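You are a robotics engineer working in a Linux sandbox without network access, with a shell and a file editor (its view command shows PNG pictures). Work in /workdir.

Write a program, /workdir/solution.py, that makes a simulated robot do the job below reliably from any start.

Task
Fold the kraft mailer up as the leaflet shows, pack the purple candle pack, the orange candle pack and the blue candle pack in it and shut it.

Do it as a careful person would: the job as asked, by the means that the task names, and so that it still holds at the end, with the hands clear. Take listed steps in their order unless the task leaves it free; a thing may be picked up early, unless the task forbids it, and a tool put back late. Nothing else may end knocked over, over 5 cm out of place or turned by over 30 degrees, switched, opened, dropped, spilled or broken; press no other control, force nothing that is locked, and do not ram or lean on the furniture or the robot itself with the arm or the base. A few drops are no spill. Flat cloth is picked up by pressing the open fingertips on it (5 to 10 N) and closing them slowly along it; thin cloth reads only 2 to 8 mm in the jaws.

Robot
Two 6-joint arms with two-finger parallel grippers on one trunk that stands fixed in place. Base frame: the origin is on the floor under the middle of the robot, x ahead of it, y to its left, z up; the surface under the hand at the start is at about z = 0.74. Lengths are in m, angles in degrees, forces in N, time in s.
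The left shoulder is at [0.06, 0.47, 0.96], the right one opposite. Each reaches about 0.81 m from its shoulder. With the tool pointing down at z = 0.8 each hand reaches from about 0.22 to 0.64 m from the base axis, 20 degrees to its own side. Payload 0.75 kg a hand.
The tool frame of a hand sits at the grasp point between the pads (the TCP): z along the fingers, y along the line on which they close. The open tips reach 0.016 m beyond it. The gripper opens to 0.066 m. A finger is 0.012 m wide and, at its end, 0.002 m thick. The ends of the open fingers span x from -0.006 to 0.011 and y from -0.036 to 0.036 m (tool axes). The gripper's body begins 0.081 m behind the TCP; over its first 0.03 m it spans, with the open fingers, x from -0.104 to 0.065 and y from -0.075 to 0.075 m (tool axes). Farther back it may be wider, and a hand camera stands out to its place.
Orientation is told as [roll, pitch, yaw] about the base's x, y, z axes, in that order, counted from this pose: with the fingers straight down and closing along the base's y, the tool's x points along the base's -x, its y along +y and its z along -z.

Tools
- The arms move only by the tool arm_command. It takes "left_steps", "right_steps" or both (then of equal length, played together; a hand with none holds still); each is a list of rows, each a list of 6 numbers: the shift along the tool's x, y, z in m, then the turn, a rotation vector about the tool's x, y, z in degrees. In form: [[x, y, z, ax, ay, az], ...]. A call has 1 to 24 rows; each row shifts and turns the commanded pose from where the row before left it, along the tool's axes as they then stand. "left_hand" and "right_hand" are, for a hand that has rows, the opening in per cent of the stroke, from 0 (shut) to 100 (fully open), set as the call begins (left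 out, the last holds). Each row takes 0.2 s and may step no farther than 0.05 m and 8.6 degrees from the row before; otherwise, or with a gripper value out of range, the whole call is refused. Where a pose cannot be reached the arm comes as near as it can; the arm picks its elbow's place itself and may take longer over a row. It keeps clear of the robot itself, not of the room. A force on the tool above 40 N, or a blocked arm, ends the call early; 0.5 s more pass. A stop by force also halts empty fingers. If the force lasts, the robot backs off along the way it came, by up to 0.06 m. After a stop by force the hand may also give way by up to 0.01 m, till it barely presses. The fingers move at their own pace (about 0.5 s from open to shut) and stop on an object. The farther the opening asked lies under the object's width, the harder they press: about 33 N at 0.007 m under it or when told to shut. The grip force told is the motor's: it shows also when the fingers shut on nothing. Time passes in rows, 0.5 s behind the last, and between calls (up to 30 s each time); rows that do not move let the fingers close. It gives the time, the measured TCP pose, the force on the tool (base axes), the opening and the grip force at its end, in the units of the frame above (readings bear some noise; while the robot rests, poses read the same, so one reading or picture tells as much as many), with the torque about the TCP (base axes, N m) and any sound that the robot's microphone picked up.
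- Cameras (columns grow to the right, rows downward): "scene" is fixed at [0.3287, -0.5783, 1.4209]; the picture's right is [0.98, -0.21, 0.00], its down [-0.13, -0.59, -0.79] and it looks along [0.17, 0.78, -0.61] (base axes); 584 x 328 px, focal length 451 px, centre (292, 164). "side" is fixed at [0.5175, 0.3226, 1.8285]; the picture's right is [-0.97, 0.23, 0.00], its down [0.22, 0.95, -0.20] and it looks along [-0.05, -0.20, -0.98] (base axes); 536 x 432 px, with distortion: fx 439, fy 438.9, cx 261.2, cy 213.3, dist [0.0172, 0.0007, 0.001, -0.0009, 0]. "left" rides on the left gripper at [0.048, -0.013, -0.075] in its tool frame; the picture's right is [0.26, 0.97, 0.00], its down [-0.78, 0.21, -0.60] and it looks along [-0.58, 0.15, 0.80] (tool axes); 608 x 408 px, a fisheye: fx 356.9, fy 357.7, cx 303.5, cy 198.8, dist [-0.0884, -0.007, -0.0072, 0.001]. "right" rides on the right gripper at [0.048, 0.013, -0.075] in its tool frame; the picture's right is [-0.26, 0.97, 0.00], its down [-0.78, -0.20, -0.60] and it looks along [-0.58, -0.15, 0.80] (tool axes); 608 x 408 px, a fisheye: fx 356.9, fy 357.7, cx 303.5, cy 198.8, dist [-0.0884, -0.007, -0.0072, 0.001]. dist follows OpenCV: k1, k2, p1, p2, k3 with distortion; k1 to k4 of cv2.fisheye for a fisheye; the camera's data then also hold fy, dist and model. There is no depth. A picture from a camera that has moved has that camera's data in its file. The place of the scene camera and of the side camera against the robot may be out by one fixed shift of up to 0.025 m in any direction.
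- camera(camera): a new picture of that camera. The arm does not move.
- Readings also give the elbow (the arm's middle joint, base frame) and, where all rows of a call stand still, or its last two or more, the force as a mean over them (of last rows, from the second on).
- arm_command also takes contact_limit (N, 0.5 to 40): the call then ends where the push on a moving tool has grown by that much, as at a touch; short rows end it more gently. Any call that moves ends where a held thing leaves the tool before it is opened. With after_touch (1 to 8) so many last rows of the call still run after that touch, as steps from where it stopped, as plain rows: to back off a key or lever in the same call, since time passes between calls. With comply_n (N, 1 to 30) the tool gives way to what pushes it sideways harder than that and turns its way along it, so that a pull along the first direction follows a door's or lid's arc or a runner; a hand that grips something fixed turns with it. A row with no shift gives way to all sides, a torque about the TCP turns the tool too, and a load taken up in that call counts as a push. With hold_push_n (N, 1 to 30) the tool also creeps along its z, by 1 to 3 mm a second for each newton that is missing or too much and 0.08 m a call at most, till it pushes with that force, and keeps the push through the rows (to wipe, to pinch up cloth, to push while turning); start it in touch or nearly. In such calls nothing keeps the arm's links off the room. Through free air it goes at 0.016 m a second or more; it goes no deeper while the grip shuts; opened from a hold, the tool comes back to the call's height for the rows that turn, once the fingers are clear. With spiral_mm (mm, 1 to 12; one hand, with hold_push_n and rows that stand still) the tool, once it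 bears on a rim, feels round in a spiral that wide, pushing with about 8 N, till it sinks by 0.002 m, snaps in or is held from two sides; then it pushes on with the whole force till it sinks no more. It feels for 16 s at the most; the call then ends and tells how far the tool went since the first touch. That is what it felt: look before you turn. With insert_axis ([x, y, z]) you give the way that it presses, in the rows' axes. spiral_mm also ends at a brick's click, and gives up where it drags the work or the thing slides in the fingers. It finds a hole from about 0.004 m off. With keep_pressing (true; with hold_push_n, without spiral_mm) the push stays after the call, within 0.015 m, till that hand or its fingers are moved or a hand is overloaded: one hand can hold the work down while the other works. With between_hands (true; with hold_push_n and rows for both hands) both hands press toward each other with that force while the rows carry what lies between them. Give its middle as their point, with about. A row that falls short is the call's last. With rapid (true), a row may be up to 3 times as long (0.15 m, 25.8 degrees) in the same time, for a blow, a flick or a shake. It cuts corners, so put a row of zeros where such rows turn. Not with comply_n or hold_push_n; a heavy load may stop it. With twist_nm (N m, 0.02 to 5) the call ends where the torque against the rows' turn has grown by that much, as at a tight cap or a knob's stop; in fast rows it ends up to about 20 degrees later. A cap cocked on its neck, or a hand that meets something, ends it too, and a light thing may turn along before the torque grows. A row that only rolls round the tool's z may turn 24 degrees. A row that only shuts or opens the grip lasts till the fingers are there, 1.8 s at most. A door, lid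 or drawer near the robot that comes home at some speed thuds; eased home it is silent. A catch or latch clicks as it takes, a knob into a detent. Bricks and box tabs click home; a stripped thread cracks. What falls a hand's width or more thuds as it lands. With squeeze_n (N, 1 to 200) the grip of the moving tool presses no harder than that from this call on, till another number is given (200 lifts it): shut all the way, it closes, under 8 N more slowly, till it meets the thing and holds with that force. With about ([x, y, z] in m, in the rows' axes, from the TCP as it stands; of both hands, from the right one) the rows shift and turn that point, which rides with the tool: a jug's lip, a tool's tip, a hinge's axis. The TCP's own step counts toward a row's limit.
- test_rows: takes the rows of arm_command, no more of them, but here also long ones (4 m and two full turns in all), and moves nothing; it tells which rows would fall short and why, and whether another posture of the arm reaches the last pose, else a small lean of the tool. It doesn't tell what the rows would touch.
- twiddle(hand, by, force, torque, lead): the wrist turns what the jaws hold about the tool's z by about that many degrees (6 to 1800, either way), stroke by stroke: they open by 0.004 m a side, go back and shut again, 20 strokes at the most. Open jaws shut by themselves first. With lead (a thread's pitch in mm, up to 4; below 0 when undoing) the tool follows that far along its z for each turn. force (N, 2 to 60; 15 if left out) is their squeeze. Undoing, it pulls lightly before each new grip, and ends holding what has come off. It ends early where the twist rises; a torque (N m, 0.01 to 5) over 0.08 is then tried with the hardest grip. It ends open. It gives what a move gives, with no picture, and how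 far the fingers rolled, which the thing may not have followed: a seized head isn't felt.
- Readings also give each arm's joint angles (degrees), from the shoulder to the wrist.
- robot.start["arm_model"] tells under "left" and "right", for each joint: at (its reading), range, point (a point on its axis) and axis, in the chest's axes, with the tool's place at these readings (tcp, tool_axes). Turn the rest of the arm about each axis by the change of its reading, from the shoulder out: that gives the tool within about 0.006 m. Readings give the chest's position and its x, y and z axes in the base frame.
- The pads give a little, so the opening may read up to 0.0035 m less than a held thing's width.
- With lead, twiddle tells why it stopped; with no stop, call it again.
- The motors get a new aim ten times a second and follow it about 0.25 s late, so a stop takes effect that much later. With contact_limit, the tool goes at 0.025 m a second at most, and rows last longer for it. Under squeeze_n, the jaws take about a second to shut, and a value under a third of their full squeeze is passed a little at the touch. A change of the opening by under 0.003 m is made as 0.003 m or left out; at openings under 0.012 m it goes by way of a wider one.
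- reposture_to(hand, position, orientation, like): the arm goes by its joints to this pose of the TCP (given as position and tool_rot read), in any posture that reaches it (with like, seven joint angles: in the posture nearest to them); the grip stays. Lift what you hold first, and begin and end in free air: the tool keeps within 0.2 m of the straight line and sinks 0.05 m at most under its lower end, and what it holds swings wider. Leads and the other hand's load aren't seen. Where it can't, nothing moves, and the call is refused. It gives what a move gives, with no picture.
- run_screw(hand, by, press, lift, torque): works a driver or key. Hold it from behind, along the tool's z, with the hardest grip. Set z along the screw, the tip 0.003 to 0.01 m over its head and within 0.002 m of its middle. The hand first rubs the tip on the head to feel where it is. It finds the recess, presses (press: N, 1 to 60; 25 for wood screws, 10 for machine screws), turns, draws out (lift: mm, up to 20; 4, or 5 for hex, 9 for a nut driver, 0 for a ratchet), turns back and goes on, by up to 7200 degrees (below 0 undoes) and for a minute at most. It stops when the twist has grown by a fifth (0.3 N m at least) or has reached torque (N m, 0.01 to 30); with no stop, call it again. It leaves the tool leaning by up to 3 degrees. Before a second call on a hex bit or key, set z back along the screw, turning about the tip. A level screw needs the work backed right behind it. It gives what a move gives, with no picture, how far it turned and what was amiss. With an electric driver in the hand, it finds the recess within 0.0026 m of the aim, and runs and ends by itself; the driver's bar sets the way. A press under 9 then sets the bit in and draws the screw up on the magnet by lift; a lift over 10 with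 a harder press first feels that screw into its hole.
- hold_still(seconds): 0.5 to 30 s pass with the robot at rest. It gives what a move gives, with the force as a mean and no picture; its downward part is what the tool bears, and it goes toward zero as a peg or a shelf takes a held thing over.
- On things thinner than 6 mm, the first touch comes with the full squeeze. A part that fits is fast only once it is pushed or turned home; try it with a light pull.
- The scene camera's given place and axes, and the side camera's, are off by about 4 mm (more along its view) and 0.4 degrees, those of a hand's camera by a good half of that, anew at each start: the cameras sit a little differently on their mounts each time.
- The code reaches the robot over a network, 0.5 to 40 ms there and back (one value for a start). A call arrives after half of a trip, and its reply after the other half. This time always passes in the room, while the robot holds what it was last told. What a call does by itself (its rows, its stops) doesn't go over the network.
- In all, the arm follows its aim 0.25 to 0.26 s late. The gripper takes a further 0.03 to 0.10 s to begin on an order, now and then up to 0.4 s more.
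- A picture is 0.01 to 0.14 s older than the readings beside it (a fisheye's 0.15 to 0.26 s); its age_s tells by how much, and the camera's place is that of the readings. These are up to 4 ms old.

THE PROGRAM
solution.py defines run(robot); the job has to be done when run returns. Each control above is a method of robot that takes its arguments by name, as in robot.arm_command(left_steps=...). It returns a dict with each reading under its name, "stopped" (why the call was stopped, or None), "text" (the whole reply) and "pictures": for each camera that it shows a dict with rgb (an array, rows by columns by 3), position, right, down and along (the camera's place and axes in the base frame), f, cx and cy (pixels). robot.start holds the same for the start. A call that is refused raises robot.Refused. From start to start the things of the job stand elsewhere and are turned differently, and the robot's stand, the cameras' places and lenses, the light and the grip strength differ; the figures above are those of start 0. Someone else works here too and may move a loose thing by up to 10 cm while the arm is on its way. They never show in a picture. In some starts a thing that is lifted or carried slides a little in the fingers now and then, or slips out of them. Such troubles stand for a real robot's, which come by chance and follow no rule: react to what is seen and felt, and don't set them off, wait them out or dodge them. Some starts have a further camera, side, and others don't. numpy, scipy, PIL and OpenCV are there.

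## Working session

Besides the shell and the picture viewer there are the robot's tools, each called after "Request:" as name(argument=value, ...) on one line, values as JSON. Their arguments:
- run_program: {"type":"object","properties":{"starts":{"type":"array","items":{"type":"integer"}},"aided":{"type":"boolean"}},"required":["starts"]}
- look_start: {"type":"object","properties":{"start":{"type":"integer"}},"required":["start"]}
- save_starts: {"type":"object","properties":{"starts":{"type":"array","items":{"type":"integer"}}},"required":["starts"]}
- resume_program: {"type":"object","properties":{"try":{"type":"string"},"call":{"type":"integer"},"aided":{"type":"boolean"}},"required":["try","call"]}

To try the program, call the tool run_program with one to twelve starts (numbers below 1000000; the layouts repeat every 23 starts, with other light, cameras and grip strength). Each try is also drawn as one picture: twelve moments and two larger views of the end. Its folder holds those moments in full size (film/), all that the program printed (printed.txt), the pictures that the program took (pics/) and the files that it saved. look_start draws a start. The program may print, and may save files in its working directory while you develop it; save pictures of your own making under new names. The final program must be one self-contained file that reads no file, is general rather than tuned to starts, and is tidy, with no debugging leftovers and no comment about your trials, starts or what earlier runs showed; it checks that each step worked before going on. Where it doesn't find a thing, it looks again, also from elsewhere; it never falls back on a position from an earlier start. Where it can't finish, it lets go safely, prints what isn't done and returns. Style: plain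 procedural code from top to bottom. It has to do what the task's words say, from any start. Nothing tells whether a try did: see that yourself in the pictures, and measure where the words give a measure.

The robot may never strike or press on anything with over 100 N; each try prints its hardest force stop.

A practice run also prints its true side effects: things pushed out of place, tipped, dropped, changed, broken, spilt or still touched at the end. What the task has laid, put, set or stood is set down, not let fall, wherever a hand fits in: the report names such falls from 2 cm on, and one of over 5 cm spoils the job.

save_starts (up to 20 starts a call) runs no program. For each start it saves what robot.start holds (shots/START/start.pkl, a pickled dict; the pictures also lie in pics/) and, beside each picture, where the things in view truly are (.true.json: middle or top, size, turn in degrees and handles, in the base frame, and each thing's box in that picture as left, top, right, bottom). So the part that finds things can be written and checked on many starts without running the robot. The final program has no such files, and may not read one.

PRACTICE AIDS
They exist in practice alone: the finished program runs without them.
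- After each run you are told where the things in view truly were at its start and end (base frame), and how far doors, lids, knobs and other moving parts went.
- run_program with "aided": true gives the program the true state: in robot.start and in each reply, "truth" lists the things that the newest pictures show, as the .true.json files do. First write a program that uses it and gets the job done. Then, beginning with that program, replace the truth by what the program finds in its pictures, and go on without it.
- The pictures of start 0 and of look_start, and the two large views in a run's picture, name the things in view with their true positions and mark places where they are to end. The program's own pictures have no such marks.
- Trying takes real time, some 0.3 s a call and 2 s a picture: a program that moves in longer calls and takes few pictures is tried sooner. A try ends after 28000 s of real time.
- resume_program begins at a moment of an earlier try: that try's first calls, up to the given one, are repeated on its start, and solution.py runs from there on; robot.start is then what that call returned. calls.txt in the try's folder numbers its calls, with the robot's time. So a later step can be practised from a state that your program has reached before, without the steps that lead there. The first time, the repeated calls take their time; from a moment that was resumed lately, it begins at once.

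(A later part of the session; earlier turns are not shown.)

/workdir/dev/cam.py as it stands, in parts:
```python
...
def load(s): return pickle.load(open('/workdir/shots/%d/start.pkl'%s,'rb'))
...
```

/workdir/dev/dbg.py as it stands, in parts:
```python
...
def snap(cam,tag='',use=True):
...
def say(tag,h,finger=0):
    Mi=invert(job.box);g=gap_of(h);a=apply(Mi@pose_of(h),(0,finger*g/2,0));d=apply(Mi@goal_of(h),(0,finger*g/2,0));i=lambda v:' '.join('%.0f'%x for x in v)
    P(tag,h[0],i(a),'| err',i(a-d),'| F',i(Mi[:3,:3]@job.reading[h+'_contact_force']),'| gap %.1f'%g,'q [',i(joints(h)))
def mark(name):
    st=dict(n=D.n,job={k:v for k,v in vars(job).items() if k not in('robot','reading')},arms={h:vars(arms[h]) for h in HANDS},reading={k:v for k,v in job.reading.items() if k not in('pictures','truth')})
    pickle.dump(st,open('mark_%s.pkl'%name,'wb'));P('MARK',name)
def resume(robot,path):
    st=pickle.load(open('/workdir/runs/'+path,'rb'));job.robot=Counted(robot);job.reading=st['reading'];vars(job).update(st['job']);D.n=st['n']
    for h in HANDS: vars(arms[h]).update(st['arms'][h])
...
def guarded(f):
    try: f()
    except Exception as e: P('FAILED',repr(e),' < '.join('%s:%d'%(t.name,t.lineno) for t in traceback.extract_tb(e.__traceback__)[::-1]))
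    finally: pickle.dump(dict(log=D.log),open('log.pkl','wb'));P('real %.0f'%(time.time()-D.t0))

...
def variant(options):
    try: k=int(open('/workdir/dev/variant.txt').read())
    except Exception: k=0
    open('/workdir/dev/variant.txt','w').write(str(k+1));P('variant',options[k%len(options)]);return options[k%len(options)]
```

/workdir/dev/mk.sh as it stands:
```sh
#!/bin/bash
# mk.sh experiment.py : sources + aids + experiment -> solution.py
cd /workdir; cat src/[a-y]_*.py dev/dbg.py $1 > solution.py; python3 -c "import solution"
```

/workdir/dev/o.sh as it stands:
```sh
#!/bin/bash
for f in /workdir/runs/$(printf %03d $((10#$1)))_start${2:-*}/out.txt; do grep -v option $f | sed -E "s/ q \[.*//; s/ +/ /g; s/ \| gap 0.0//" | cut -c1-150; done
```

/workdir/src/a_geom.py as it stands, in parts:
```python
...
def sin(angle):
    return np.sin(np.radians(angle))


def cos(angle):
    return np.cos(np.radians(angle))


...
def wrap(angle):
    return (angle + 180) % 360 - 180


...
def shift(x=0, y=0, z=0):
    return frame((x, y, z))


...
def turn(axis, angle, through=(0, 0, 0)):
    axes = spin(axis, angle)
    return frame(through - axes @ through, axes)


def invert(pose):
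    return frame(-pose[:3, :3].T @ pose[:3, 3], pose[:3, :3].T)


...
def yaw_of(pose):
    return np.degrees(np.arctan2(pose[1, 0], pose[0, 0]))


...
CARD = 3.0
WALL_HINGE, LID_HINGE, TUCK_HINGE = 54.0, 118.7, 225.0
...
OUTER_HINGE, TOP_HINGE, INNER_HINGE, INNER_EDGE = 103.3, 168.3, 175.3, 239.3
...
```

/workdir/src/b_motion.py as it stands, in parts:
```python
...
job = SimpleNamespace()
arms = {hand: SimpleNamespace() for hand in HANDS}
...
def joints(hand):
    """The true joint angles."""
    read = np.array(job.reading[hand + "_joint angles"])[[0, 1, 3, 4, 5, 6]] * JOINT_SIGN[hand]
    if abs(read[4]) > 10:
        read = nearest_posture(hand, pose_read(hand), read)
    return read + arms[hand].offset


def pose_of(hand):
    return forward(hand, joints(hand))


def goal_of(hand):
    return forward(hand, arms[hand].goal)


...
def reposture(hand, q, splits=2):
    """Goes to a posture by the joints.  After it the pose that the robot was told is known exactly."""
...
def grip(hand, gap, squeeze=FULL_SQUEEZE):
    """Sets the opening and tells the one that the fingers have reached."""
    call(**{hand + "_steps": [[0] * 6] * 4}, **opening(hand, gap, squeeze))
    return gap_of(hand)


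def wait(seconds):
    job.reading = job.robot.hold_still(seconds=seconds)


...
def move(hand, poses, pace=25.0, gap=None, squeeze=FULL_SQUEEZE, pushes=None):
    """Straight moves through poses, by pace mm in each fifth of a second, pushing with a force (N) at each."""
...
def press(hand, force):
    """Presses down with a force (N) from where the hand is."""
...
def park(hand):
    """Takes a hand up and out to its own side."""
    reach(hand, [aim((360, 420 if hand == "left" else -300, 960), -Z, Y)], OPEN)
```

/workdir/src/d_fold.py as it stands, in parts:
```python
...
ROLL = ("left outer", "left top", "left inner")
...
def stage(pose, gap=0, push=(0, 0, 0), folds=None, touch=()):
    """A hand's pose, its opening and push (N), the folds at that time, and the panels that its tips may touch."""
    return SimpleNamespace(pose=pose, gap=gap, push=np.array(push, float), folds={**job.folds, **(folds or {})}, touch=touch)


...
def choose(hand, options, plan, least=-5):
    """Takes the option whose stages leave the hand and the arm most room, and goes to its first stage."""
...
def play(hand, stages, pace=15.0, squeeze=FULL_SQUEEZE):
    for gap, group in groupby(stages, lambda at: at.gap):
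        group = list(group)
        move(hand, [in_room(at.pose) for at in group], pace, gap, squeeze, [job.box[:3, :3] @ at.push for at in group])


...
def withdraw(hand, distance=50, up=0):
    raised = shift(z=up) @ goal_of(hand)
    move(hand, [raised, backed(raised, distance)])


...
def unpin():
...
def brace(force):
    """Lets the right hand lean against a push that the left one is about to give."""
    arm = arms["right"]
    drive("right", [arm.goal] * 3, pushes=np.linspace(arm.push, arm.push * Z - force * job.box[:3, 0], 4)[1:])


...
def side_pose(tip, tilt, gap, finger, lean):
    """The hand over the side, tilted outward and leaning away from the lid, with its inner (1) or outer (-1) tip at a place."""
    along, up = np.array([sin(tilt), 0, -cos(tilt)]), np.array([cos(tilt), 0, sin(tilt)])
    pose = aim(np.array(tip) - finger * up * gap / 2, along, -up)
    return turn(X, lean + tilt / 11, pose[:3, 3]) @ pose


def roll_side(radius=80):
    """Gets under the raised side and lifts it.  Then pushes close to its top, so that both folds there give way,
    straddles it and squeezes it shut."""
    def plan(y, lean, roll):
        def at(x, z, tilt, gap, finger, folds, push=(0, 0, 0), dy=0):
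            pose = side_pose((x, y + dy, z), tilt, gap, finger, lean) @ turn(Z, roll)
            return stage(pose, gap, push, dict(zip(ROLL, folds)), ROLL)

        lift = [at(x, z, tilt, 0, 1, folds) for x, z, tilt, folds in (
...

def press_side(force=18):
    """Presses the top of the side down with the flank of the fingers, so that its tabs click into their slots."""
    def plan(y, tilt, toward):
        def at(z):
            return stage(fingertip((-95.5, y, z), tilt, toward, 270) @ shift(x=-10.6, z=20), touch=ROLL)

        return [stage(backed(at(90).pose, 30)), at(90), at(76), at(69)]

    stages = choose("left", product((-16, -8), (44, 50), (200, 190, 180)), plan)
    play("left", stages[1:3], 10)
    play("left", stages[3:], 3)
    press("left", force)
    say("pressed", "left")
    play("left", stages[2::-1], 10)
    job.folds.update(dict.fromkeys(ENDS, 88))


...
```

Request:
resume_program(try="069_start12", call=350, aided=true)

```text
start 12: the program ran to its end; ended at 625 s after 61 calls; force stops 0; side effects: none; picture: runs/073_start12/film.png
truly, at the start (base frame, m): kraft mailer middle [0.398, 0.108, 0.741], turned -59.0 degrees; candle pack middle [0.369, -0.212, 0.787], turned -88.0 degrees; kraft mailer inside top [0.401, 0.11, 0.743], turned -59.0 degrees; candle pack middle [0.433, -0.21, 0.787], turned -88.0 degrees; candle pack middle [0.497, -0.209, 0.787], turned -88.0 degrees; order rack middle [0.433, -0.21, 0.756], turned -88.0 degrees; kraft mailer right front ear middle [0.387, -0.042, 0.741], turned to -0.0 degrees (shut 90.0, open 0.0); kraft mailer front wall middle [0.323, 0.064, 0.741], turned to 0.0 degrees (shut 90.0, open 0.0); kraft mailer left front ear middle [0.261, 0.171, 0.741], turned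 to -0.0 degrees (shut 90.0, open 0.0); kraft mailer left outer wall middle [0.328, 0.225, 0.741], turned to -0.0 degrees (shut 90.0, open 0.0); kraft mailer right inner wall middle [0.503, -0.07, 0.741], turned to 0.0 degrees (shut 90.0, open 0.0); kraft mailer right wall top middle [0.485, -0.04, 0.741], turned to 0.0 degrees (shut 90.0, open 0.0); kraft mailer left wall top middle [0.31, 0.256, 0.741], turned to -0.0 degrees (shut 90.0, open 0.0); kraft mailer right outer wall middle [0.467, -0.009, 0.741], turned to -0.0 degrees (shut 90.0, open 0.0); kraft mailer back wall middle [0.472, 0.152, 0.741], turned to -0.0 degrees (shut 90.0, open 0.0); kraft mailer left back ear middle [0.408, 0.258, 0.741], turned to 0.0 degrees (shut 90.0, open 0.0)
truly, at the end (base frame, m): kraft mailer middle [0.371, 0.171, 0.741], turned 86.0 degrees; candle pack middle [0.369, -0.212, 0.787], turned -88.0 degrees; kraft mailer inside top [0.367, 0.172, 0.743], turned 86.0 degrees; candle pack middle [0.433, -0.21, 0.787], turned -88.0 degrees; candle pack middle [0.497, -0.209, 0.787], turned -88.0 degrees; kraft mailer right lid wing middle [0.322, 0.291, 0.859], turned to -1.4 degrees (shut 90.0, open 0.0); kraft mailer right wall top middle [0.381, 0.315, 0.796], turned to 28.2 degrees (shut 90.0, open 0.0); kraft mailer right inner wall middle [0.379, 0.287, 0.811], turned to 78.4 degrees (shut 90.0, open 0.0); kraft mailer right outer wall middle [0.38, 0.295, 0.767], turned to 51.3 degrees (shut 90.0, open 0.0); kraft mailer tuck flap middle [0.312, 0.176, 0.94], turned to 0.1 degrees (shut 90.0, open 0.0); kraft mailer right back ear middle [0.346, 0.268, 0.773], turned to 102.2 degrees (shut 90.0, open 0.0); order rack middle [0.433, -0.21, 0.756], turned -88.0 degrees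; kraft mailer right front ear middle [0.408, 0.265, 0.773], turned to 98.8 degrees (shut 90.0, open 0.0); kraft mailer lid middle [0.314, 0.176, 0.859], turned to -0.1 degrees (shut 90.0, open 0.0); kraft mailer back wall middle [0.316, 0.175, 0.774], turned to 88.6 degrees (shut 90.0, open 0.0); kraft mailer front wall middle [0.424, 0.167, 0.774], turned to 90.2 degrees (shut 90.0, open 0.0)
truly, parts that move: kraft mailer right front ear turns from 90 (shut) to 0 (open) degrees: -0 at the start, -0 to 111.8 on the way, 98.8 at the end; kraft mailer front wall turns from 90 (shut) to 0 (open) degrees: 0 at the start, 0 to 90.2 on the way, 90.2 at the end; kraft mailer left front ear turns from 90 (shut) to 0 (open) degrees: -0 at the start, -0 to 89.5 on the way, 89.5 at the end; kraft mailer left outer wall turns from 90 (shut) to 0 (open) degrees: -0 at the start, -0 to 89.6 on the way, 89.6 at the end; kraft mailer right inner wall turns from 90 (shut) to 0 (open) degrees: 0 at the start, 0 to 139.7 on the way, 78.4 at the end; kraft mailer right wall top turns from 90 (shut) to 0 (open) degrees: 0 at the start, 0 to 60.3 on the way, 28.2 at the end; kraft mailer left wall top turns from 90 (shut) to 0 (open) degrees: -0 at the start, -0 to 92.9 on the way, 92.8 at the end; kraft mailer right outer wall turns from 90 (shut) to 0 (open) degrees: -0 at the start, -0 to 90.6 on the way, 51.3 at the end
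```

```bash
cd /workdir; dev/o.sh 73 | grep -v " scene "
```

```text
#350 t544 variant 80
#358 t559 [0] lifted side (369 169 87) fr=90 ba=88 Lou=90 Lto=93 Rfrea=99 Rbaea=102 Rou=55 Rto=11 Rin=58
#360 t561 [1] back side (369 169 87) fr=90 ba=88 Lou=90 Lto=93 Rfrea=99 Rbaea=102 Rou=26 Rin=31
#364 t564 [2] upright side (369 169 87) fr=90 ba=88 Lou=90 Lto=93 Rfrea=99 Rbaea=102 Rou=78 Rto=3 Rin=35
#366 t567 over l -87 -13 83 | err 8 4 2 | F -2 2 6 | gap 40.3
#367 t567 [3] over side (369 169 87) fr=90 ba=88 Lou=90 Lto=93 Rfrea=99 Rbaea=102 Rou=91 Rto=6 Rin=42
#368 t569 over l -83 -12 72 | err 4 4 -0 | F -0 1 2 | gap 40.7
#369 t569 [4] over side (369 169 87) fr=90 ba=88 Lou=90 Lto=93 Rfrea=99 Rbaea=102 Rou=90 Rto=14 Rin=81
#370 t573 over l -88 -13 63 | err 1 3 6 | F 1 4 10 | gap 41.8
#371 t573 [5] over side (369 169 87) fr=90 ba=88 Lou=90 Lto=93 Rfrea=95 Rbaea=93 Rou=85 Rto=11 Rin=118
#376 t580 [6] straddled side (369 169 87) fr=90 ba=88 Lou=90 Lto=93 Rfrea=89 Rbaea=89 Rou=89 Rto=8 Rin=135
#379 t583 [7] straddled side (369 169 87) fr=90 ba=88 Lou=90 Lto=93 Rfrea=90 Rbaea=90 Rou=90 Rto=31 Rin=132
#381 t586 shut l -95 -11 26 | err 0 -5 5 | F -1 -1 6 | gap 8.2
#382 t586 [8] shut left (369 169 87) fr=90 ba=88 Lfrea=90 Lou=90 Lto=93 Lin=86 Rfrea=90 Rbaea=90 Rou=90 Rto=57 Rin=122
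#385 t590 dragged l -96 -11 17 | err -0 -0 -2 | F 1 -3 12 | gap 8.8
#386 t590 [9] dragged left (369 169 87) fr=90 ba=88 Lfrea=90 Lou=90 Lto=93 Lin=86 Rfrea=90 Rbaea=90 Rou=90 Rto=60 Rin=119
#389 t593 [10] rolled left (369 169 87) fr=90 ba=88 Lfrea=90 Lou=90 Lto=93 Lin=86 Rfrea=89 Rbaea=90 Rou=52 Rto=32 Rin=79
#389 t593 MARK rolled
#398 t605 pressed l -72 -8 72 | err 3 0 10 | F -1 3 20
#411 t625 [12] side (371 171 86) fr=90 ba=89 Rfrea=99 Rbaea=102 Rou=51 Rto=28 Rin=78
#411 t625 MARK pressed
#411 t625 real 129
```

```bash
cd /workdir; grep -h MARK runs/069*/out.txt runs/068*/out.txt runs/060*/out.txt; ls runs/069*/mark* ; python3 - <<'E'
s=open('src/d_fold.py').read()
a=s.index('def roll_side(');b=s.index('def press_side(')
new='''def roll_side(radius=28):
    """Gets under the side while the right hand tips the mailer up.  Stands the side up, rolls it over the ears by
    a push close to its top, straddles it and squeezes it shut."""
    def plan(y, lean, roll):
        def at(x, z, tilt, gap, finger, folds, push=(0, 0, 0), dy=0):
            pose = side_pose((x, y + dy, z), tilt, gap, finger, lean) @ turn(Z, roll)
            return stage(pose, gap, push, dict(zip(ROLL, folds)), ROLL)

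        under = [at(x, z, 48, 0, 1, (17, 0, 0)) for x, z in ((-258, 40), (-256, 9), (-224, 9))]
        up = [at(x, z, tilt, gap, 1, (outer, 0, 0)) for x, z, tilt, gap, outer in (
            (-219, 16, 48, 0, 19), (-207, 42, 48, 0, 31), (-186, 70, 48, 0, 45), (-160, 89, 50, 0, 60),
            (-133, 70 + radius, 54, 30, 75), (-107, 66.5 + radius, 54, 56, 90))]
        over = [at(-OUTER_HINGE + radius * sin(angle), 66.5 + radius * cos(angle), 54, 56, 1, (90, angle, 0), (force * cos(angle), 0, -force * sin(angle)))
                for angle, force in ((10, 3), (25, 6), (45, 6), (70, 6), (95, 6))]
        astride = [at(-OUTER_HINGE - CARD / 2, z, tilt, gap, -1, (90, top, inner), (0, 0, -force), dy) for tilt, gap, dy, z, top, inner, force in (
            (42, 48, 0, 24, 92, 20, 8), (30, 42, 0, 25, 92, 40, 6), (20, 38, 2, 25, 92, 50, 3), (12, 34, 4, 24, 92, 60, 0),
            (4, 28, 6, 22, 85, 75, 0), (0, 18, 8, 21, 75, 95, 0))]
        return under + up + over + astride

    stages = choose("left", [(-22, 18, 0), (-22, 14, 0), (-14, 6, 180), (-14, 12, 180)], plan, -14)
    play("left", stages[1:2], 10)
    press("right", 0)
    held = goal_of("right")
    move("right", [job.box @ turn(Y, 4, OUTER_HINGE * X) @ turn(X, -14, WALL_HINGE * Y) @ invert(job.box) @ held], 8)
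    snap("left", "tipped", False)
    play("left", stages[2:4], 8)
    move("right", [held], 8)
    press("right", 28)
    snap("side", "under", False)
    play("left", stages[4:7], 12)
    snap("side", "lifted", False)
    play("left", stages[7:9], 12)
    snap("side", "upright", False)
    brace(4)
    for a, b in ((9, 11), (11, 14), (14, 16)):
        play("left", stages[a:b], 5)
        say("over", "left", 1 if abs(wrap(yaw_of(stages[0].pose))) < 90 else -1)
        snap("side", "over", False)
    brace(0)
    for a, b in ((16, 18), (18, 20)):
        play("left", stages[a:b], 12)
        snap("side", "straddled", False)
    grip("left", 0)
    wait(1)
    say("shut", "left")
    snap("left", "shut", False)
    grip("left", 0, 9)
    held = pose_of("left")
    reposture("left", joints("left"))
    move("left", [shift(z=-7) @ held], 3, pushes=[-14 * Z])
    say("dragged", "left")
    snap("left", "dragged", False)
    grip("left", 30)
    withdraw("left", 80)
    job.folds.update(dict.fromkeys((*ROLL, "left front ear", "left back ear"), 90))


'''
open('src/d_fold.py','w').write(s[:a]+new+s[b:])
E
```

```text
#334 t518 MARK ears
#350 t544 MARK raised
#377 t577 MARK rolled
#302 t461 MARK turned
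#332 t517 MARK ears
#348 t542 MARK raised
#377 t577 MARK rolled
#387 t589 MARK pressed
#162 t261 MARK walls
runs/069_start12/mark_ears.pkl
runs/069_start12/mark_raised.pkl
runs/069_start12/mark_rolled.pkl
```

```bash
cd /workdir; cat > dev/e26.py <<'E'

def run(robot):
    resume(robot,'069_start12/mark_ears.pkl');arms['right'].clamping=True;guarded(go)
def see(tag=''): snap('scene',tag);snap('side',tag)
def go():
    roll_side(variant([28,36,22]));snap('left','rolled');mark('rolled');press_side();withdraw('left');unpin();park('right');park('left');see();mark('pressed')
E
echo 0 > dev/variant.txt; dev/mk.sh dev/e26.py; grep -c . runs/069*/calls.txt; grep -n MARK runs/069*/out.txt; sed -n 330,336p runs/069*/calls.txt | cut -c1-100
```

```text
378
19:#334 t518 MARK ears
24:#350 t544 MARK raised
35:#377 t577 MARK rolled
330 514.0 s camera
331 516.3 s arm_command
332 517.5 s arm_command
333 517.5 s camera
334 517.5 s camera
335 522.4 s arm_command
336 523.2 s reposture_to
```

Request:
resume_program(try="069_start12", call=334, aided=true)

```text
start 12: the program ran to its end; ended at 598 s after 62 calls; force stops 0; side effects: none; picture: runs/074_start12/film.png
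truly, at the start (base frame, m): kraft mailer middle [0.398, 0.108, 0.741], turned -59.0 degrees; candle pack middle [0.369, -0.212, 0.787], turned -88.0 degrees; kraft mailer inside top [0.401, 0.11, 0.743], turned -59.0 degrees; candle pack middle [0.433, -0.21, 0.787], turned -88.0 degrees; candle pack middle [0.497, -0.209, 0.787], turned -88.0 degrees; order rack middle [0.433, -0.21, 0.756], turned -88.0 degrees; kraft mailer right front ear middle [0.387, -0.042, 0.741], turned to -0.0 degrees (shut 90.0, open 0.0); kraft mailer front wall middle [0.323, 0.064, 0.741], turned to 0.0 degrees (shut 90.0, open 0.0); kraft mailer left front ear middle [0.261, 0.171, 0.741], turned to -0.0 degrees (shut 90.0, open 0.0); kraft mailer left outer wall middle [0.328, 0.225, 0.741], turned to -0.0 degrees (shut 90.0, open 0.0); kraft mailer right inner wall middle [0.503, -0.07, 0.741], turned to 0.0 degrees (shut 90.0, open 0.0); kraft mailer right wall top middle [0.485, -0.04, 0.741], turned to 0.0 degrees (shut 90.0, open 0.0); kraft mailer left wall top middle [0.31, 0.256, 0.741], turned to -0.0 degrees (shut 90.0, open 0.0); kraft mailer right outer wall middle [0.467, -0.009, 0.741], turned to -0.0 degrees (shut 90.0, open 0.0); kraft mailer back wall middle [0.472, 0.152, 0.741], turned to -0.0 degrees (shut 90.0, open 0.0); kraft mailer left back ear middle [0.408, 0.258, 0.741], turned to 0.0 degrees (shut 90.0, open 0.0)
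truly, at the end (base frame, m): kraft mailer middle [0.375, 0.172, 0.741], turned 85.0 degrees; candle pack middle [0.369, -0.212, 0.787], turned -88.0 degrees; kraft mailer inside top [0.371, 0.172, 0.743], turned 85.0 degrees; candle pack middle [0.433, -0.21, 0.787], turned -88.0 degrees; candle pack middle [0.497, -0.209, 0.787], turned -88.0 degrees; kraft mailer right lid wing middle [0.33, 0.292, 0.859], turned to -1.4 degrees (shut 90.0, open 0.0); kraft mailer right inner wall middle [0.388, 0.318, 0.804], turned to 35.5 degrees (shut 90.0, open 0.0); kraft mailer right wall top middle [0.39, 0.333, 0.773], turned to 57.8 degrees (shut 90.0, open 0.0); kraft mailer right back ear middle [0.354, 0.275, 0.773], turned to 87.6 degrees (shut 90.0, open 0.0); kraft mailer tuck flap middle [0.319, 0.177, 0.94], turned to 0.1 degrees (shut 90.0, open 0.0); kraft mailer right outer wall middle [0.387, 0.304, 0.756], turned to 25.7 degrees (shut 90.0, open 0.0); order rack middle [0.433, -0.21, 0.756], turned -88.0 degrees; kraft mailer right front ear middle [0.414, 0.269, 0.773], turned to 89.1 degrees (shut 90.0, open 0.0); kraft mailer lid middle [0.321, 0.177, 0.859], turned to -1.1 degrees (shut 90.0, open 0.0); kraft mailer back wall middle [0.322, 0.176, 0.774], turned to 90.1 degrees (shut 90.0, open 0.0); kraft mailer front wall middle [0.429, 0.167, 0.774], turned to 89.6 degrees (shut 90.0, open 0.0)
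truly, parts that move: kraft mailer right front ear turns from 90 (shut) to 0 (open) degrees: -0 at the start, -10 to 172 on the way, 89.1 at the end; kraft mailer front wall turns from 90 (shut) to 0 (open) degrees: 0 at the start, 0 to 90.5 on the way, 89.6 at the end; kraft mailer left front ear turns from 90 (shut) to 0 (open) degrees: -0 at the start, -0 to 89.5 on the way, 89.5 at the end; kraft mailer left outer wall turns from 90 (shut) to 0 (open) degrees: -0 at the start, -0 to 89.6 on the way, 89.6 at the end; kraft mailer right inner wall turns from 90 (shut) to 0 (open) degrees: 0 at the start, 0 to 63.4 on the way, 35.5 at the end; kraft mailer right wall top turns from 90 (shut) to 0 (open) degrees: 0 at the start, 0 to 99.1 on the way, 57.8 at the end; kraft mailer left wall top turns from 90 (shut) to 0 (open) degrees: -0 at the start, -0 to 92.9 on the way, 92.8 at the end; kraft mailer right outer wall turns from 90 (shut) to 0 (open) degrees: -0 at the start, -0 to 90.7 on the way, 25.7 at the end
```

```bash
cd /workdir; dev/o.sh 74 | grep -v " scene " | sed -E 's/fr=.*(Rou=)/\1/'
```

```text
#334 t518 variant 28
#340 t529 [0] tipped left (374 169 85 TILT14) fr=90 ba=88 Lwi=16 Lou=90 Lto=93 Lin=86 Rfrea=99
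#344 t535 [1] under side (373 170 86) Rou=12 Rto=7 Rin=6
#346 t538 [2] lifted side (373 170 86) Rou=52 Rto=8 Rin=7
#349 t539 [3] upright side (373 170 86) Rou=84 Rto=6 Rin=5
#351 t542 over l -90 -16 93 | err 2 2 1 | F -4 0 5 | gap 55.9
#352 t542 [4] over side (373 170 86) Rou=91 Rto=14 Rin=11
#353 t544 over l -74 -14 62 | err 1 4 -2 | F 0 4 7 | gap 56.5
#354 t544 [5] over side (373 171 86) Rou=89 Rto=94 Rin=10
#356 t549 over l -68 -14 45 | err 0 2 -1 | F 0 0 -2 | gap 42.6
#357 t549 [6] over side (373 171 86) Rou=90 Rto=99 Rin=31
#361 t552 [7] straddled side (373 171 86) Rou=90 Rto=99 Rin=46
#364 t555 [8] straddled side (373 171 86) Rou=90 Rto=98 Rin=62
#366 t558 shut l -92 -10 26 | err 4 -4 5 | F -2 1 6 | gap 22.3
#367 t558 [9] shut left (373 171 86) Rou=90 Rto=98 Rin=62
#370 t561 dragged l -92 -11 22 | err 0 -1 3 | F -0 -1 18 | gap 23.7
#371 t561 [10] dragged left (373 171 86) Rou=89 Rto=98 Rin=63
#374 t564 [11] rolled left (373 170 86) Rou=52 Rto=58 Rin=36
#374 t564 MARK rolled
#383 t578 pressed l -82 -1 46 | err -7 7 -16 | F 2 -2 17
#396 t598 [13] side (375 172 85) Rou=26 Rto=58 Rin=36
#396 t598 MARK pressed
#396 t598 real 230
```

```bash
cd /workdir; python3 - <<'E'
s=open('src/d_fold.py').read()
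s=s.replace('def roll_side(radius=28):','def roll_side(radius=28, inward=-12, rise=5):')
a=s.index('        astride = [at(');b=s.index('        return under + up')
s=s[:a]+'''        astride = [at(-OUTER_HINGE - CARD / 2 + min(0, 0.77 * tilt + 4), z, tilt, gap, -1, (90, top, inner), (0, 0, -force), dy)
                   for tilt, gap, dy, z, top, inner, force in (
            (42, 48, 0, 24, 92, 20, 8), (30, 42, 0, 24, 92, 40, 6), (18, 38, 2, 22, 92, 50, 2), (6, 36, 4, 21, 92, 55, 0),
            (inward / 2, 36, 6, 21, 92, 60, 0), (inward, 36, 8, 21, 92, 60, 0), (inward, 0, 8, 21 + rise, 92, 60, 0))]
        astride[-1].pose = shift(x=4.5 - 0.2 * inward) @ astride[-1].pose
'''+s[b:]
a=s.index('    grip("left", 0)\n    wait(1)\n    say("shut"');b=s.index('    grip("left", 30)\n    withdraw("left", 80)')
s=s[:a]+'''    play("left", stages[20:], 4)
    wait(1)
    say("shut", "left")
    snap("left", "shut", False)
'''+s[b:]
s=s.replace('for a, b in ((16, 18), (18, 20)):','for a, b in ((16, 20),):')
s=s.replace('    snap("left", "tipped", False)\n','').replace('    snap("side", "under", False)\n    play("left", stages[4:7], 12)\n    snap("side", "lifted", False)\n    play("left", stages[7:9], 12)\n    snap("side", "upright", False)\n','    play("left", stages[4:9], 12)\n')
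s=s.replace('for a, b in ((9, 11), (11, 14), (14, 16)):','for a, b in ((9, 14), (14, 16)):')
open('src/d_fold.py','w').write(s)
E
sed -i 's/roll_side(variant(\[28,36,22\]))/roll_side(*variant([(28,-12,5),(36,-6,7),(22,-16,3)]))/' dev/e26.py; echo 0 > dev/variant.txt; dev/mk.sh dev/e26.py
```

```text
(no output)
```

Request:
resume_program(try="069_start12", call=334, aided=true)

```text
start 12: the program ran to its end; ended at 592 s after 49 calls; force stops 0; side effects: none; picture: runs/075_start12/film.png
truly, at the start (base frame, m): kraft mailer middle [0.398, 0.108, 0.741], turned -59.0 degrees; candle pack middle [0.369, -0.212, 0.787], turned -88.0 degrees; kraft mailer inside top [0.401, 0.11, 0.743], turned -59.0 degrees; candle pack middle [0.433, -0.21, 0.787], turned -88.0 degrees; candle pack middle [0.497, -0.209, 0.787], turned -88.0 degrees; order rack middle [0.433, -0.21, 0.756], turned -88.0 degrees; kraft mailer right front ear middle [0.387, -0.042, 0.741], turned to -0.0 degrees (shut 90.0, open 0.0); kraft mailer front wall middle [0.323, 0.064, 0.741], turned to 0.0 degrees (shut 90.0, open 0.0); kraft mailer left front ear middle [0.261, 0.171, 0.741], turned to -0.0 degrees (shut 90.0, open 0.0); kraft mailer left outer wall middle [0.328, 0.225, 0.741], turned to -0.0 degrees (shut 90.0, open 0.0); kraft mailer right inner wall middle [0.503, -0.07, 0.741], turned to 0.0 degrees (shut 90.0, open 0.0); kraft mailer right wall top middle [0.485, -0.04, 0.741], turned to 0.0 degrees (shut 90.0, open 0.0); kraft mailer left wall top middle [0.31, 0.256, 0.741], turned to -0.0 degrees (shut 90.0, open 0.0); kraft mailer right outer wall middle [0.467, -0.009, 0.741], turned to -0.0 degrees (shut 90.0, open 0.0); kraft mailer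 back wall middle [0.472, 0.152, 0.741], turned to -0.0 degrees (shut 90.0, open 0.0); kraft mailer left back ear middle [0.408, 0.258, 0.741], turned to 0.0 degrees (shut 90.0, open 0.0)
truly, at the end (base frame, m): kraft mailer middle [0.374, 0.171, 0.741], turned 86.0 degrees; candle pack middle [0.369, -0.212, 0.787], turned -88.0 degrees; kraft mailer inside top [0.37, 0.171, 0.743], turned 86.0 degrees; candle pack middle [0.433, -0.21, 0.787], turned -88.0 degrees; candle pack middle [0.497, -0.209, 0.787], turned -88.0 degrees; kraft mailer right lid wing middle [0.326, 0.291, 0.859], turned to -1.4 degrees (shut 90.0, open 0.0); kraft mailer right wall top middle [0.384, 0.313, 0.796], turned to 50.3 degrees (shut 90.0, open 0.0); kraft mailer right inner wall middle [0.382, 0.282, 0.808], turned to 61.7 degrees (shut 90.0, open 0.0); kraft mailer right outer wall middle [0.383, 0.294, 0.767], turned to 51.7 degrees (shut 90.0, open 0.0); kraft mailer tuck flap middle [0.317, 0.175, 0.94], turned to 0.1 degrees (shut 90.0, open 0.0); kraft mailer right back ear middle [0.35, 0.268, 0.773], turned to 102.2 degrees (shut 90.0, open 0.0); order rack middle [0.433, -0.21, 0.756], turned -88.0 degrees; kraft mailer right front ear middle [0.411, 0.265, 0.773], turned to 98.8 degrees (shut 90.0, open 0.0); kraft mailer lid middle [0.318, 0.175, 0.859], turned to -0.0 degrees (shut 90.0, open 0.0); kraft mailer back wall middle [0.319, 0.175, 0.774], turned to 89.3 degrees (shut 90.0, open 0.0); kraft mailer front wall middle [0.428, 0.167, 0.774], turned to 89.3 degrees (shut 90.0, open 0.0)
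truly, parts that move: kraft mailer right front ear turns from 90 (shut) to 0 (open) degrees: -0 at the start, -0 to 117.9 on the way, 98.8 at the end; kraft mailer front wall turns from 90 (shut) to 0 (open) degrees: 0 at the start, 0 to 90.5 on the way, 89.3 at the end; kraft mailer left front ear turns from 90 (shut) to 0 (open) degrees: -0 at the start, -0 to 89.5 on the way, 89.5 at the end; kraft mailer left outer wall turns from 90 (shut) to 0 (open) degrees: -0 at the start, -0 to 89.6 on the way, 89.6 at the end; kraft mailer right inner wall turns from 90 (shut) to 0 (open) degrees: 0 at the start, 0 to 113.1 on the way, 61.7 at the end; kraft mailer right wall top turns from 90 (shut) to 0 (open) degrees: 0 at the start, 0 to 99.1 on the way, 50.3 at the end; kraft mailer left wall top turns from 90 (shut) to 0 (open) degrees: -0 at the start, -0 to 92.9 on the way, 92.8 at the end; kraft mailer right outer wall turns from 90 (shut) to 0 (open) degrees: -0 at the start, -0 to 90.6 on the way, 51.7 at the end
```

```bash
cd /workdir; dev/o.sh 75 | grep -v " scene " | sed -E 's/fr=.*(Rou=)/\1/'
```

```text
#334 t518 variant (28, -12, 5)
#347 t544 over l -75 -17 63 | err 1 4 -1 | F -2 5 8 | gap 56.7
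#348 t544 [0] over side (373 170 86) Rou=89 Rto=94 Rin=10
#350 t548 over l -68 -15 45 | err 0 2 0 | F 0 1 -1 | gap 42.8
#351 t548 [1] over side (373 170 86) Rou=90 Rto=99 Rin=31
#355 t553 [2] straddled side (373 170 86) Rou=90 Rto=99 Rin=57
#357 t556 shut l -100 -4 25 | err 3 2 -1 | F 6 -8 -10 | gap 12.0
#358 t556 [3] shut left (372 170 87) Rou=90 Rto=67 Rin=113
#361 t559 [4] rolled left (372 170 87) Rou=52 Rto=56 Rin=60
#361 t559 MARK rolled
#370 t572 pressed l -72 -8 72 | err 3 0 10 | F -1 4 19
#383 t592 [6] side (374 171 86) Rou=52 Rto=50 Rin=62
#383 t592 MARK pressed
#383 t592 real 119
```

```bash
cd /workdir; python3 - <<'E'
s=open('src/d_fold.py').read()
s=s.replace('''        return under + up + over + astride
''','''        return under + up + over + astride + [at(-100, z, 0, 0, 0, (90, 80, 100), (0, 0, -force), 8) for z, force in ((21, 6), (16, 14))]
''')
s=s.replace('''    play("left", stages[20:], 4)
    wait(1)
    say("shut", "left")
    snap("left", "shut", False)
''','''    play("left", stages[20:21], 4)
    wait(1)
    say("shut", "left")
    snap("left", "shut", False)
    grip("left", 0, 9)
    reposture("left", joints("left"))
    play("left", stages[21:], 5, 9)
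    say("dragged", "left")
    snap("left", "dragged", False)
''')
open('src/d_fold.py','w').write(s)
E
echo 0 > dev/variant.txt; dev/mk.sh dev/e26.py
```

```text
(no output)
```

Request:
resume_program(try="069_start12", call=334, aided=true)

```text
start 12: the program ran to its end; ended at 596 s after 52 calls; force stops 0; side effects: none; picture: runs/076_start12/film.png
truly, at the start (base frame, m): kraft mailer middle [0.398, 0.108, 0.741], turned -59.0 degrees; candle pack middle [0.369, -0.212, 0.787], turned -88.0 degrees; kraft mailer inside top [0.401, 0.11, 0.743], turned -59.0 degrees; candle pack middle [0.433, -0.21, 0.787], turned -88.0 degrees; candle pack middle [0.497, -0.209, 0.787], turned -88.0 degrees; order rack middle [0.433, -0.21, 0.756], turned -88.0 degrees; kraft mailer right front ear middle [0.387, -0.042, 0.741], turned to -0.0 degrees (shut 90.0, open 0.0); kraft mailer front wall middle [0.323, 0.064, 0.741], turned to 0.0 degrees (shut 90.0, open 0.0); kraft mailer left front ear middle [0.261, 0.171, 0.741], turned to -0.0 degrees (shut 90.0, open 0.0); kraft mailer left outer wall middle [0.328, 0.225, 0.741], turned to -0.0 degrees (shut 90.0, open 0.0); kraft mailer right inner wall middle [0.503, -0.07, 0.741], turned to 0.0 degrees (shut 90.0, open 0.0); kraft mailer right wall top middle [0.485, -0.04, 0.741], turned to 0.0 degrees (shut 90.0, open 0.0); kraft mailer left wall top middle [0.31, 0.256, 0.741], turned to -0.0 degrees (shut 90.0, open 0.0); kraft mailer right outer wall middle [0.467, -0.009, 0.741], turned to -0.0 degrees (shut 90.0, open 0.0); kraft mailer back wall middle [0.472, 0.152, 0.741], turned to -0.0 degrees (shut 90.0, open 0.0); kraft mailer left back ear middle [0.408, 0.258, 0.741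], turned to 0.0 degrees (shut 90.0, open 0.0)
truly, at the end (base frame, m): kraft mailer middle [0.374, 0.171, 0.741], turned 85.0 degrees; candle pack middle [0.369, -0.212, 0.787], turned -88.0 degrees; kraft mailer inside top [0.37, 0.172, 0.743], turned 85.0 degrees; candle pack middle [0.433, -0.21, 0.787], turned -88.0 degrees; candle pack middle [0.497, -0.209, 0.787], turned -88.0 degrees; kraft mailer right lid wing middle [0.326, 0.292, 0.859], turned to -1.4 degrees (shut 90.0, open 0.0); kraft mailer right wall top middle [0.382, 0.271, 0.806], turned to 93.8 degrees (shut 90.0, open 0.0); kraft mailer right back ear middle [0.351, 0.274, 0.773], turned to 89.5 degrees (shut 90.0, open 0.0); kraft mailer right outer wall middle [0.382, 0.275, 0.774], turned to 89.6 degrees (shut 90.0, open 0.0); kraft mailer tuck flap middle [0.314, 0.176, 0.94], turned to 0.1 degrees (shut 90.0, open 0.0); kraft mailer right inner wall middle [0.381, 0.267, 0.774], turned to 85.6 degrees (shut 90.0, open 0.0); order rack middle [0.433, -0.21, 0.756], turned -88.0 degrees; kraft mailer right front ear middle [0.412, 0.269, 0.773], turned to 89.5 degrees (shut 90.0, open 0.0); kraft mailer lid middle [0.317, 0.176, 0.859], turned to -1.4 degrees (shut 90.0, open 0.0); kraft mailer back wall middle [0.319, 0.176, 0.774], turned to 89.3 degrees (shut 90.0, open 0.0); kraft mailer front wall middle [0.428, 0.167, 0.774], turned to 89.5 degrees (shut 90.0, open 0.0)
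truly, parts that move: kraft mailer right front ear turns from 90 (shut) to 0 (open) degrees: -0 at the start, -0 to 98.8 on the way, 89.5 at the end; kraft mailer front wall turns from 90 (shut) to 0 (open) degrees: 0 at the start, 0 to 90.5 on the way, 89.5 at the end; kraft mailer left front ear turns from 90 (shut) to 0 (open) degrees: -0 at the start, -0 to 89.5 on the way, 89.5 at the end; kraft mailer left outer wall turns from 90 (shut) to 0 (open) degrees: -0 at the start, -0 to 89.6 on the way, 89.6 at the end; kraft mailer right inner wall turns from 90 (shut) to 0 (open) degrees: 0 at the start, 0 to 112.5 on the way, 85.6 at the end; kraft mailer right wall top turns from 90 (shut) to 0 (open) degrees: 0 at the start, 0 to 99.1 on the way, 93.8 at the end; kraft mailer left wall top turns from 90 (shut) to 0 (open) degrees: -0 at the start, -0 to 92.9 on the way, 92.8 at the end; kraft mailer right outer wall turns from 90 (shut) to 0 (open) degrees: -0 at the start, -0 to 90.6 on the way, 89.6 at the end
```

```bash
cd /workdir; dev/o.sh 76 | grep -v " scene " | sed -E 's/fr=.*(Rou=)/\1/'
```

```text
#334 t518 variant (28, -12, 5)
#348 t544 over l -74 -13 62 | err 1 5 -2 | F 0 6 7 | gap 56.5
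#349 t544 [0] over side (373 170 86) Rou=89 Rto=94 Rin=10
#351 t549 over l -68 -14 44 | err 0 2 -1 | F -0 0 0 | gap 42.6
#352 t549 [1] over side (373 170 86) Rou=90 Rto=99 Rin=32
#356 t554 [2] straddled side (373 170 86) Rou=90 Rto=99 Rin=58
#358 t557 shut l -100 -5 23 | err 4 1 -3 | F 7 -9 -11 | gap 12.4
#359 t557 [3] shut left (371 169 87) Rou=90 Rto=68 Rin=112
#362 t559 !! arm_command None ['heard: click, click']
#362 t562 dragged l -98 -3 15 | err 2 3 -1 | F 4 -2 12 | gap 9.0
#363 t562 [4] dragged left (371 170 87) Rou=90 Rto=82 Rin=99
#366 t565 [5] rolled left (371 170 87) Rou=90 Rto=82 Rin=98
#366 t565 MARK rolled
#373 t576 pressed l -74 -8 63 | err 1 1 1 | F 1 -0 18
#386 t596 [7] side (374 171 85) Rou=90 Rto=94 Rin=86
#386 t596 MARK pressed
#386 t596 real 115
```

```bash
cd /workdir; python3 - <<'E'
import pickle,json,cv2,numpy as np,glob
L=pickle.load(open('runs/076_start12/log.pkl','rb'))['log']
a=L[6]['pic']['rgb'];b=L[7]['pic']['rgb']
c=cv2.imread(sorted(glob.glob('shots/3/pics/*right.png'))[0])[:,:,::-1]
im=np.zeros((660,1400,3),np.uint8)
x=cv2.resize(a[20:240,150:450],None,fx=2.6,fy=2.6,interpolation=cv2.INTER_CUBIC);im[:x.shape[0],:x.shape[1]]=x
im[:c.shape[0],790:790+c.shape[1]]=c
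cv2.imwrite('m1.png',im[:,:,::-1])
for t in json.load(open(sorted(glob.glob('shots/3/pics/*right.true.json'))[0])) if 1 else []:
    if isinstance(t,dict) and ('pack' in t['name'] or 'rack' in t['name']): print(t)
E
cat dev/dry.py
```

```text
"""dry run of solution.py: kinematics only"""
import sys,os,pickle;sys.path.insert(0,'/workdir');os.makedirs('/tmp/dry',exist_ok=True);os.chdir('/tmp/dry')
import solution as S,numpy as np,time
from scipy.spatial.transform import Rotation as Rot
class Dry:
    Refused=Exception
    def __init__(s,st):
        s.start=pickle.load(open('/workdir/shots/%d/start.pkl'%st,'rb'));sys.path.insert(0,'/workdir/dev');import cam
        s.start['truth']=list(cam.truth(st).values());s.r={k:v for k,v in s.start.items() if k not in('pictures','truth')}
    def reply(s,dt):
        r=dict(S.job.reading);r.pop('pictures',0);r['clock']=r['clock']+dt;r['stopped']=None;r['text']=''
        for h in S.HANDS:
            q=S.arms[h].goal-S.arms[h].offset if not hasattr(s,'like') or s.like[0]!=h else s.like[1];p=S.forward(h,q)@S.frame(-S.TIP)
            r[h+'_position']=p[:3,3]/1000;r[h+'_tool_rot']=Rot.from_matrix(p[:3,:3]@S.DOWN).as_euler('xyz',degrees=True);r[h+'_joint angles']=np.insert(q*S.JOINT_SIGN[h],2,0)
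        s.__dict__.pop('like',0);return r
    def arm_command(s,**k):
        n=len(k.get('left_steps') or k.get('right_steps'));r=s.reply(.5+.2*n)
        for h in S.HANDS:
            if h+'_hand' in k: r[h+'_finger_gap']=max(.002,k[h+'_hand']*.00066)
            for row in k.get(h+'_steps',[]): assert np.linalg.norm(row[:3])<=.05 and np.linalg.norm(row[3:])<=8.6,row
        return r
    def reposture_to(s,hand,like,**k):
        s.like=(hand,np.array(like)[[0,1,3,4,5,6]]*S.JOINT_SIGN[hand]);return s.reply(3)
    def hold_still(s,seconds): return s.reply(seconds)
    def camera(s,camera): return dict(pictures={camera:s.start['pictures'].get(camera)},truth=[dict(name='x',now=9)])
S.D.dry=True
S.run(Dry(int(sys.argv[1]) if len(sys.argv)>1 else 3));print(open('/tmp/dry/out.txt').read())
```

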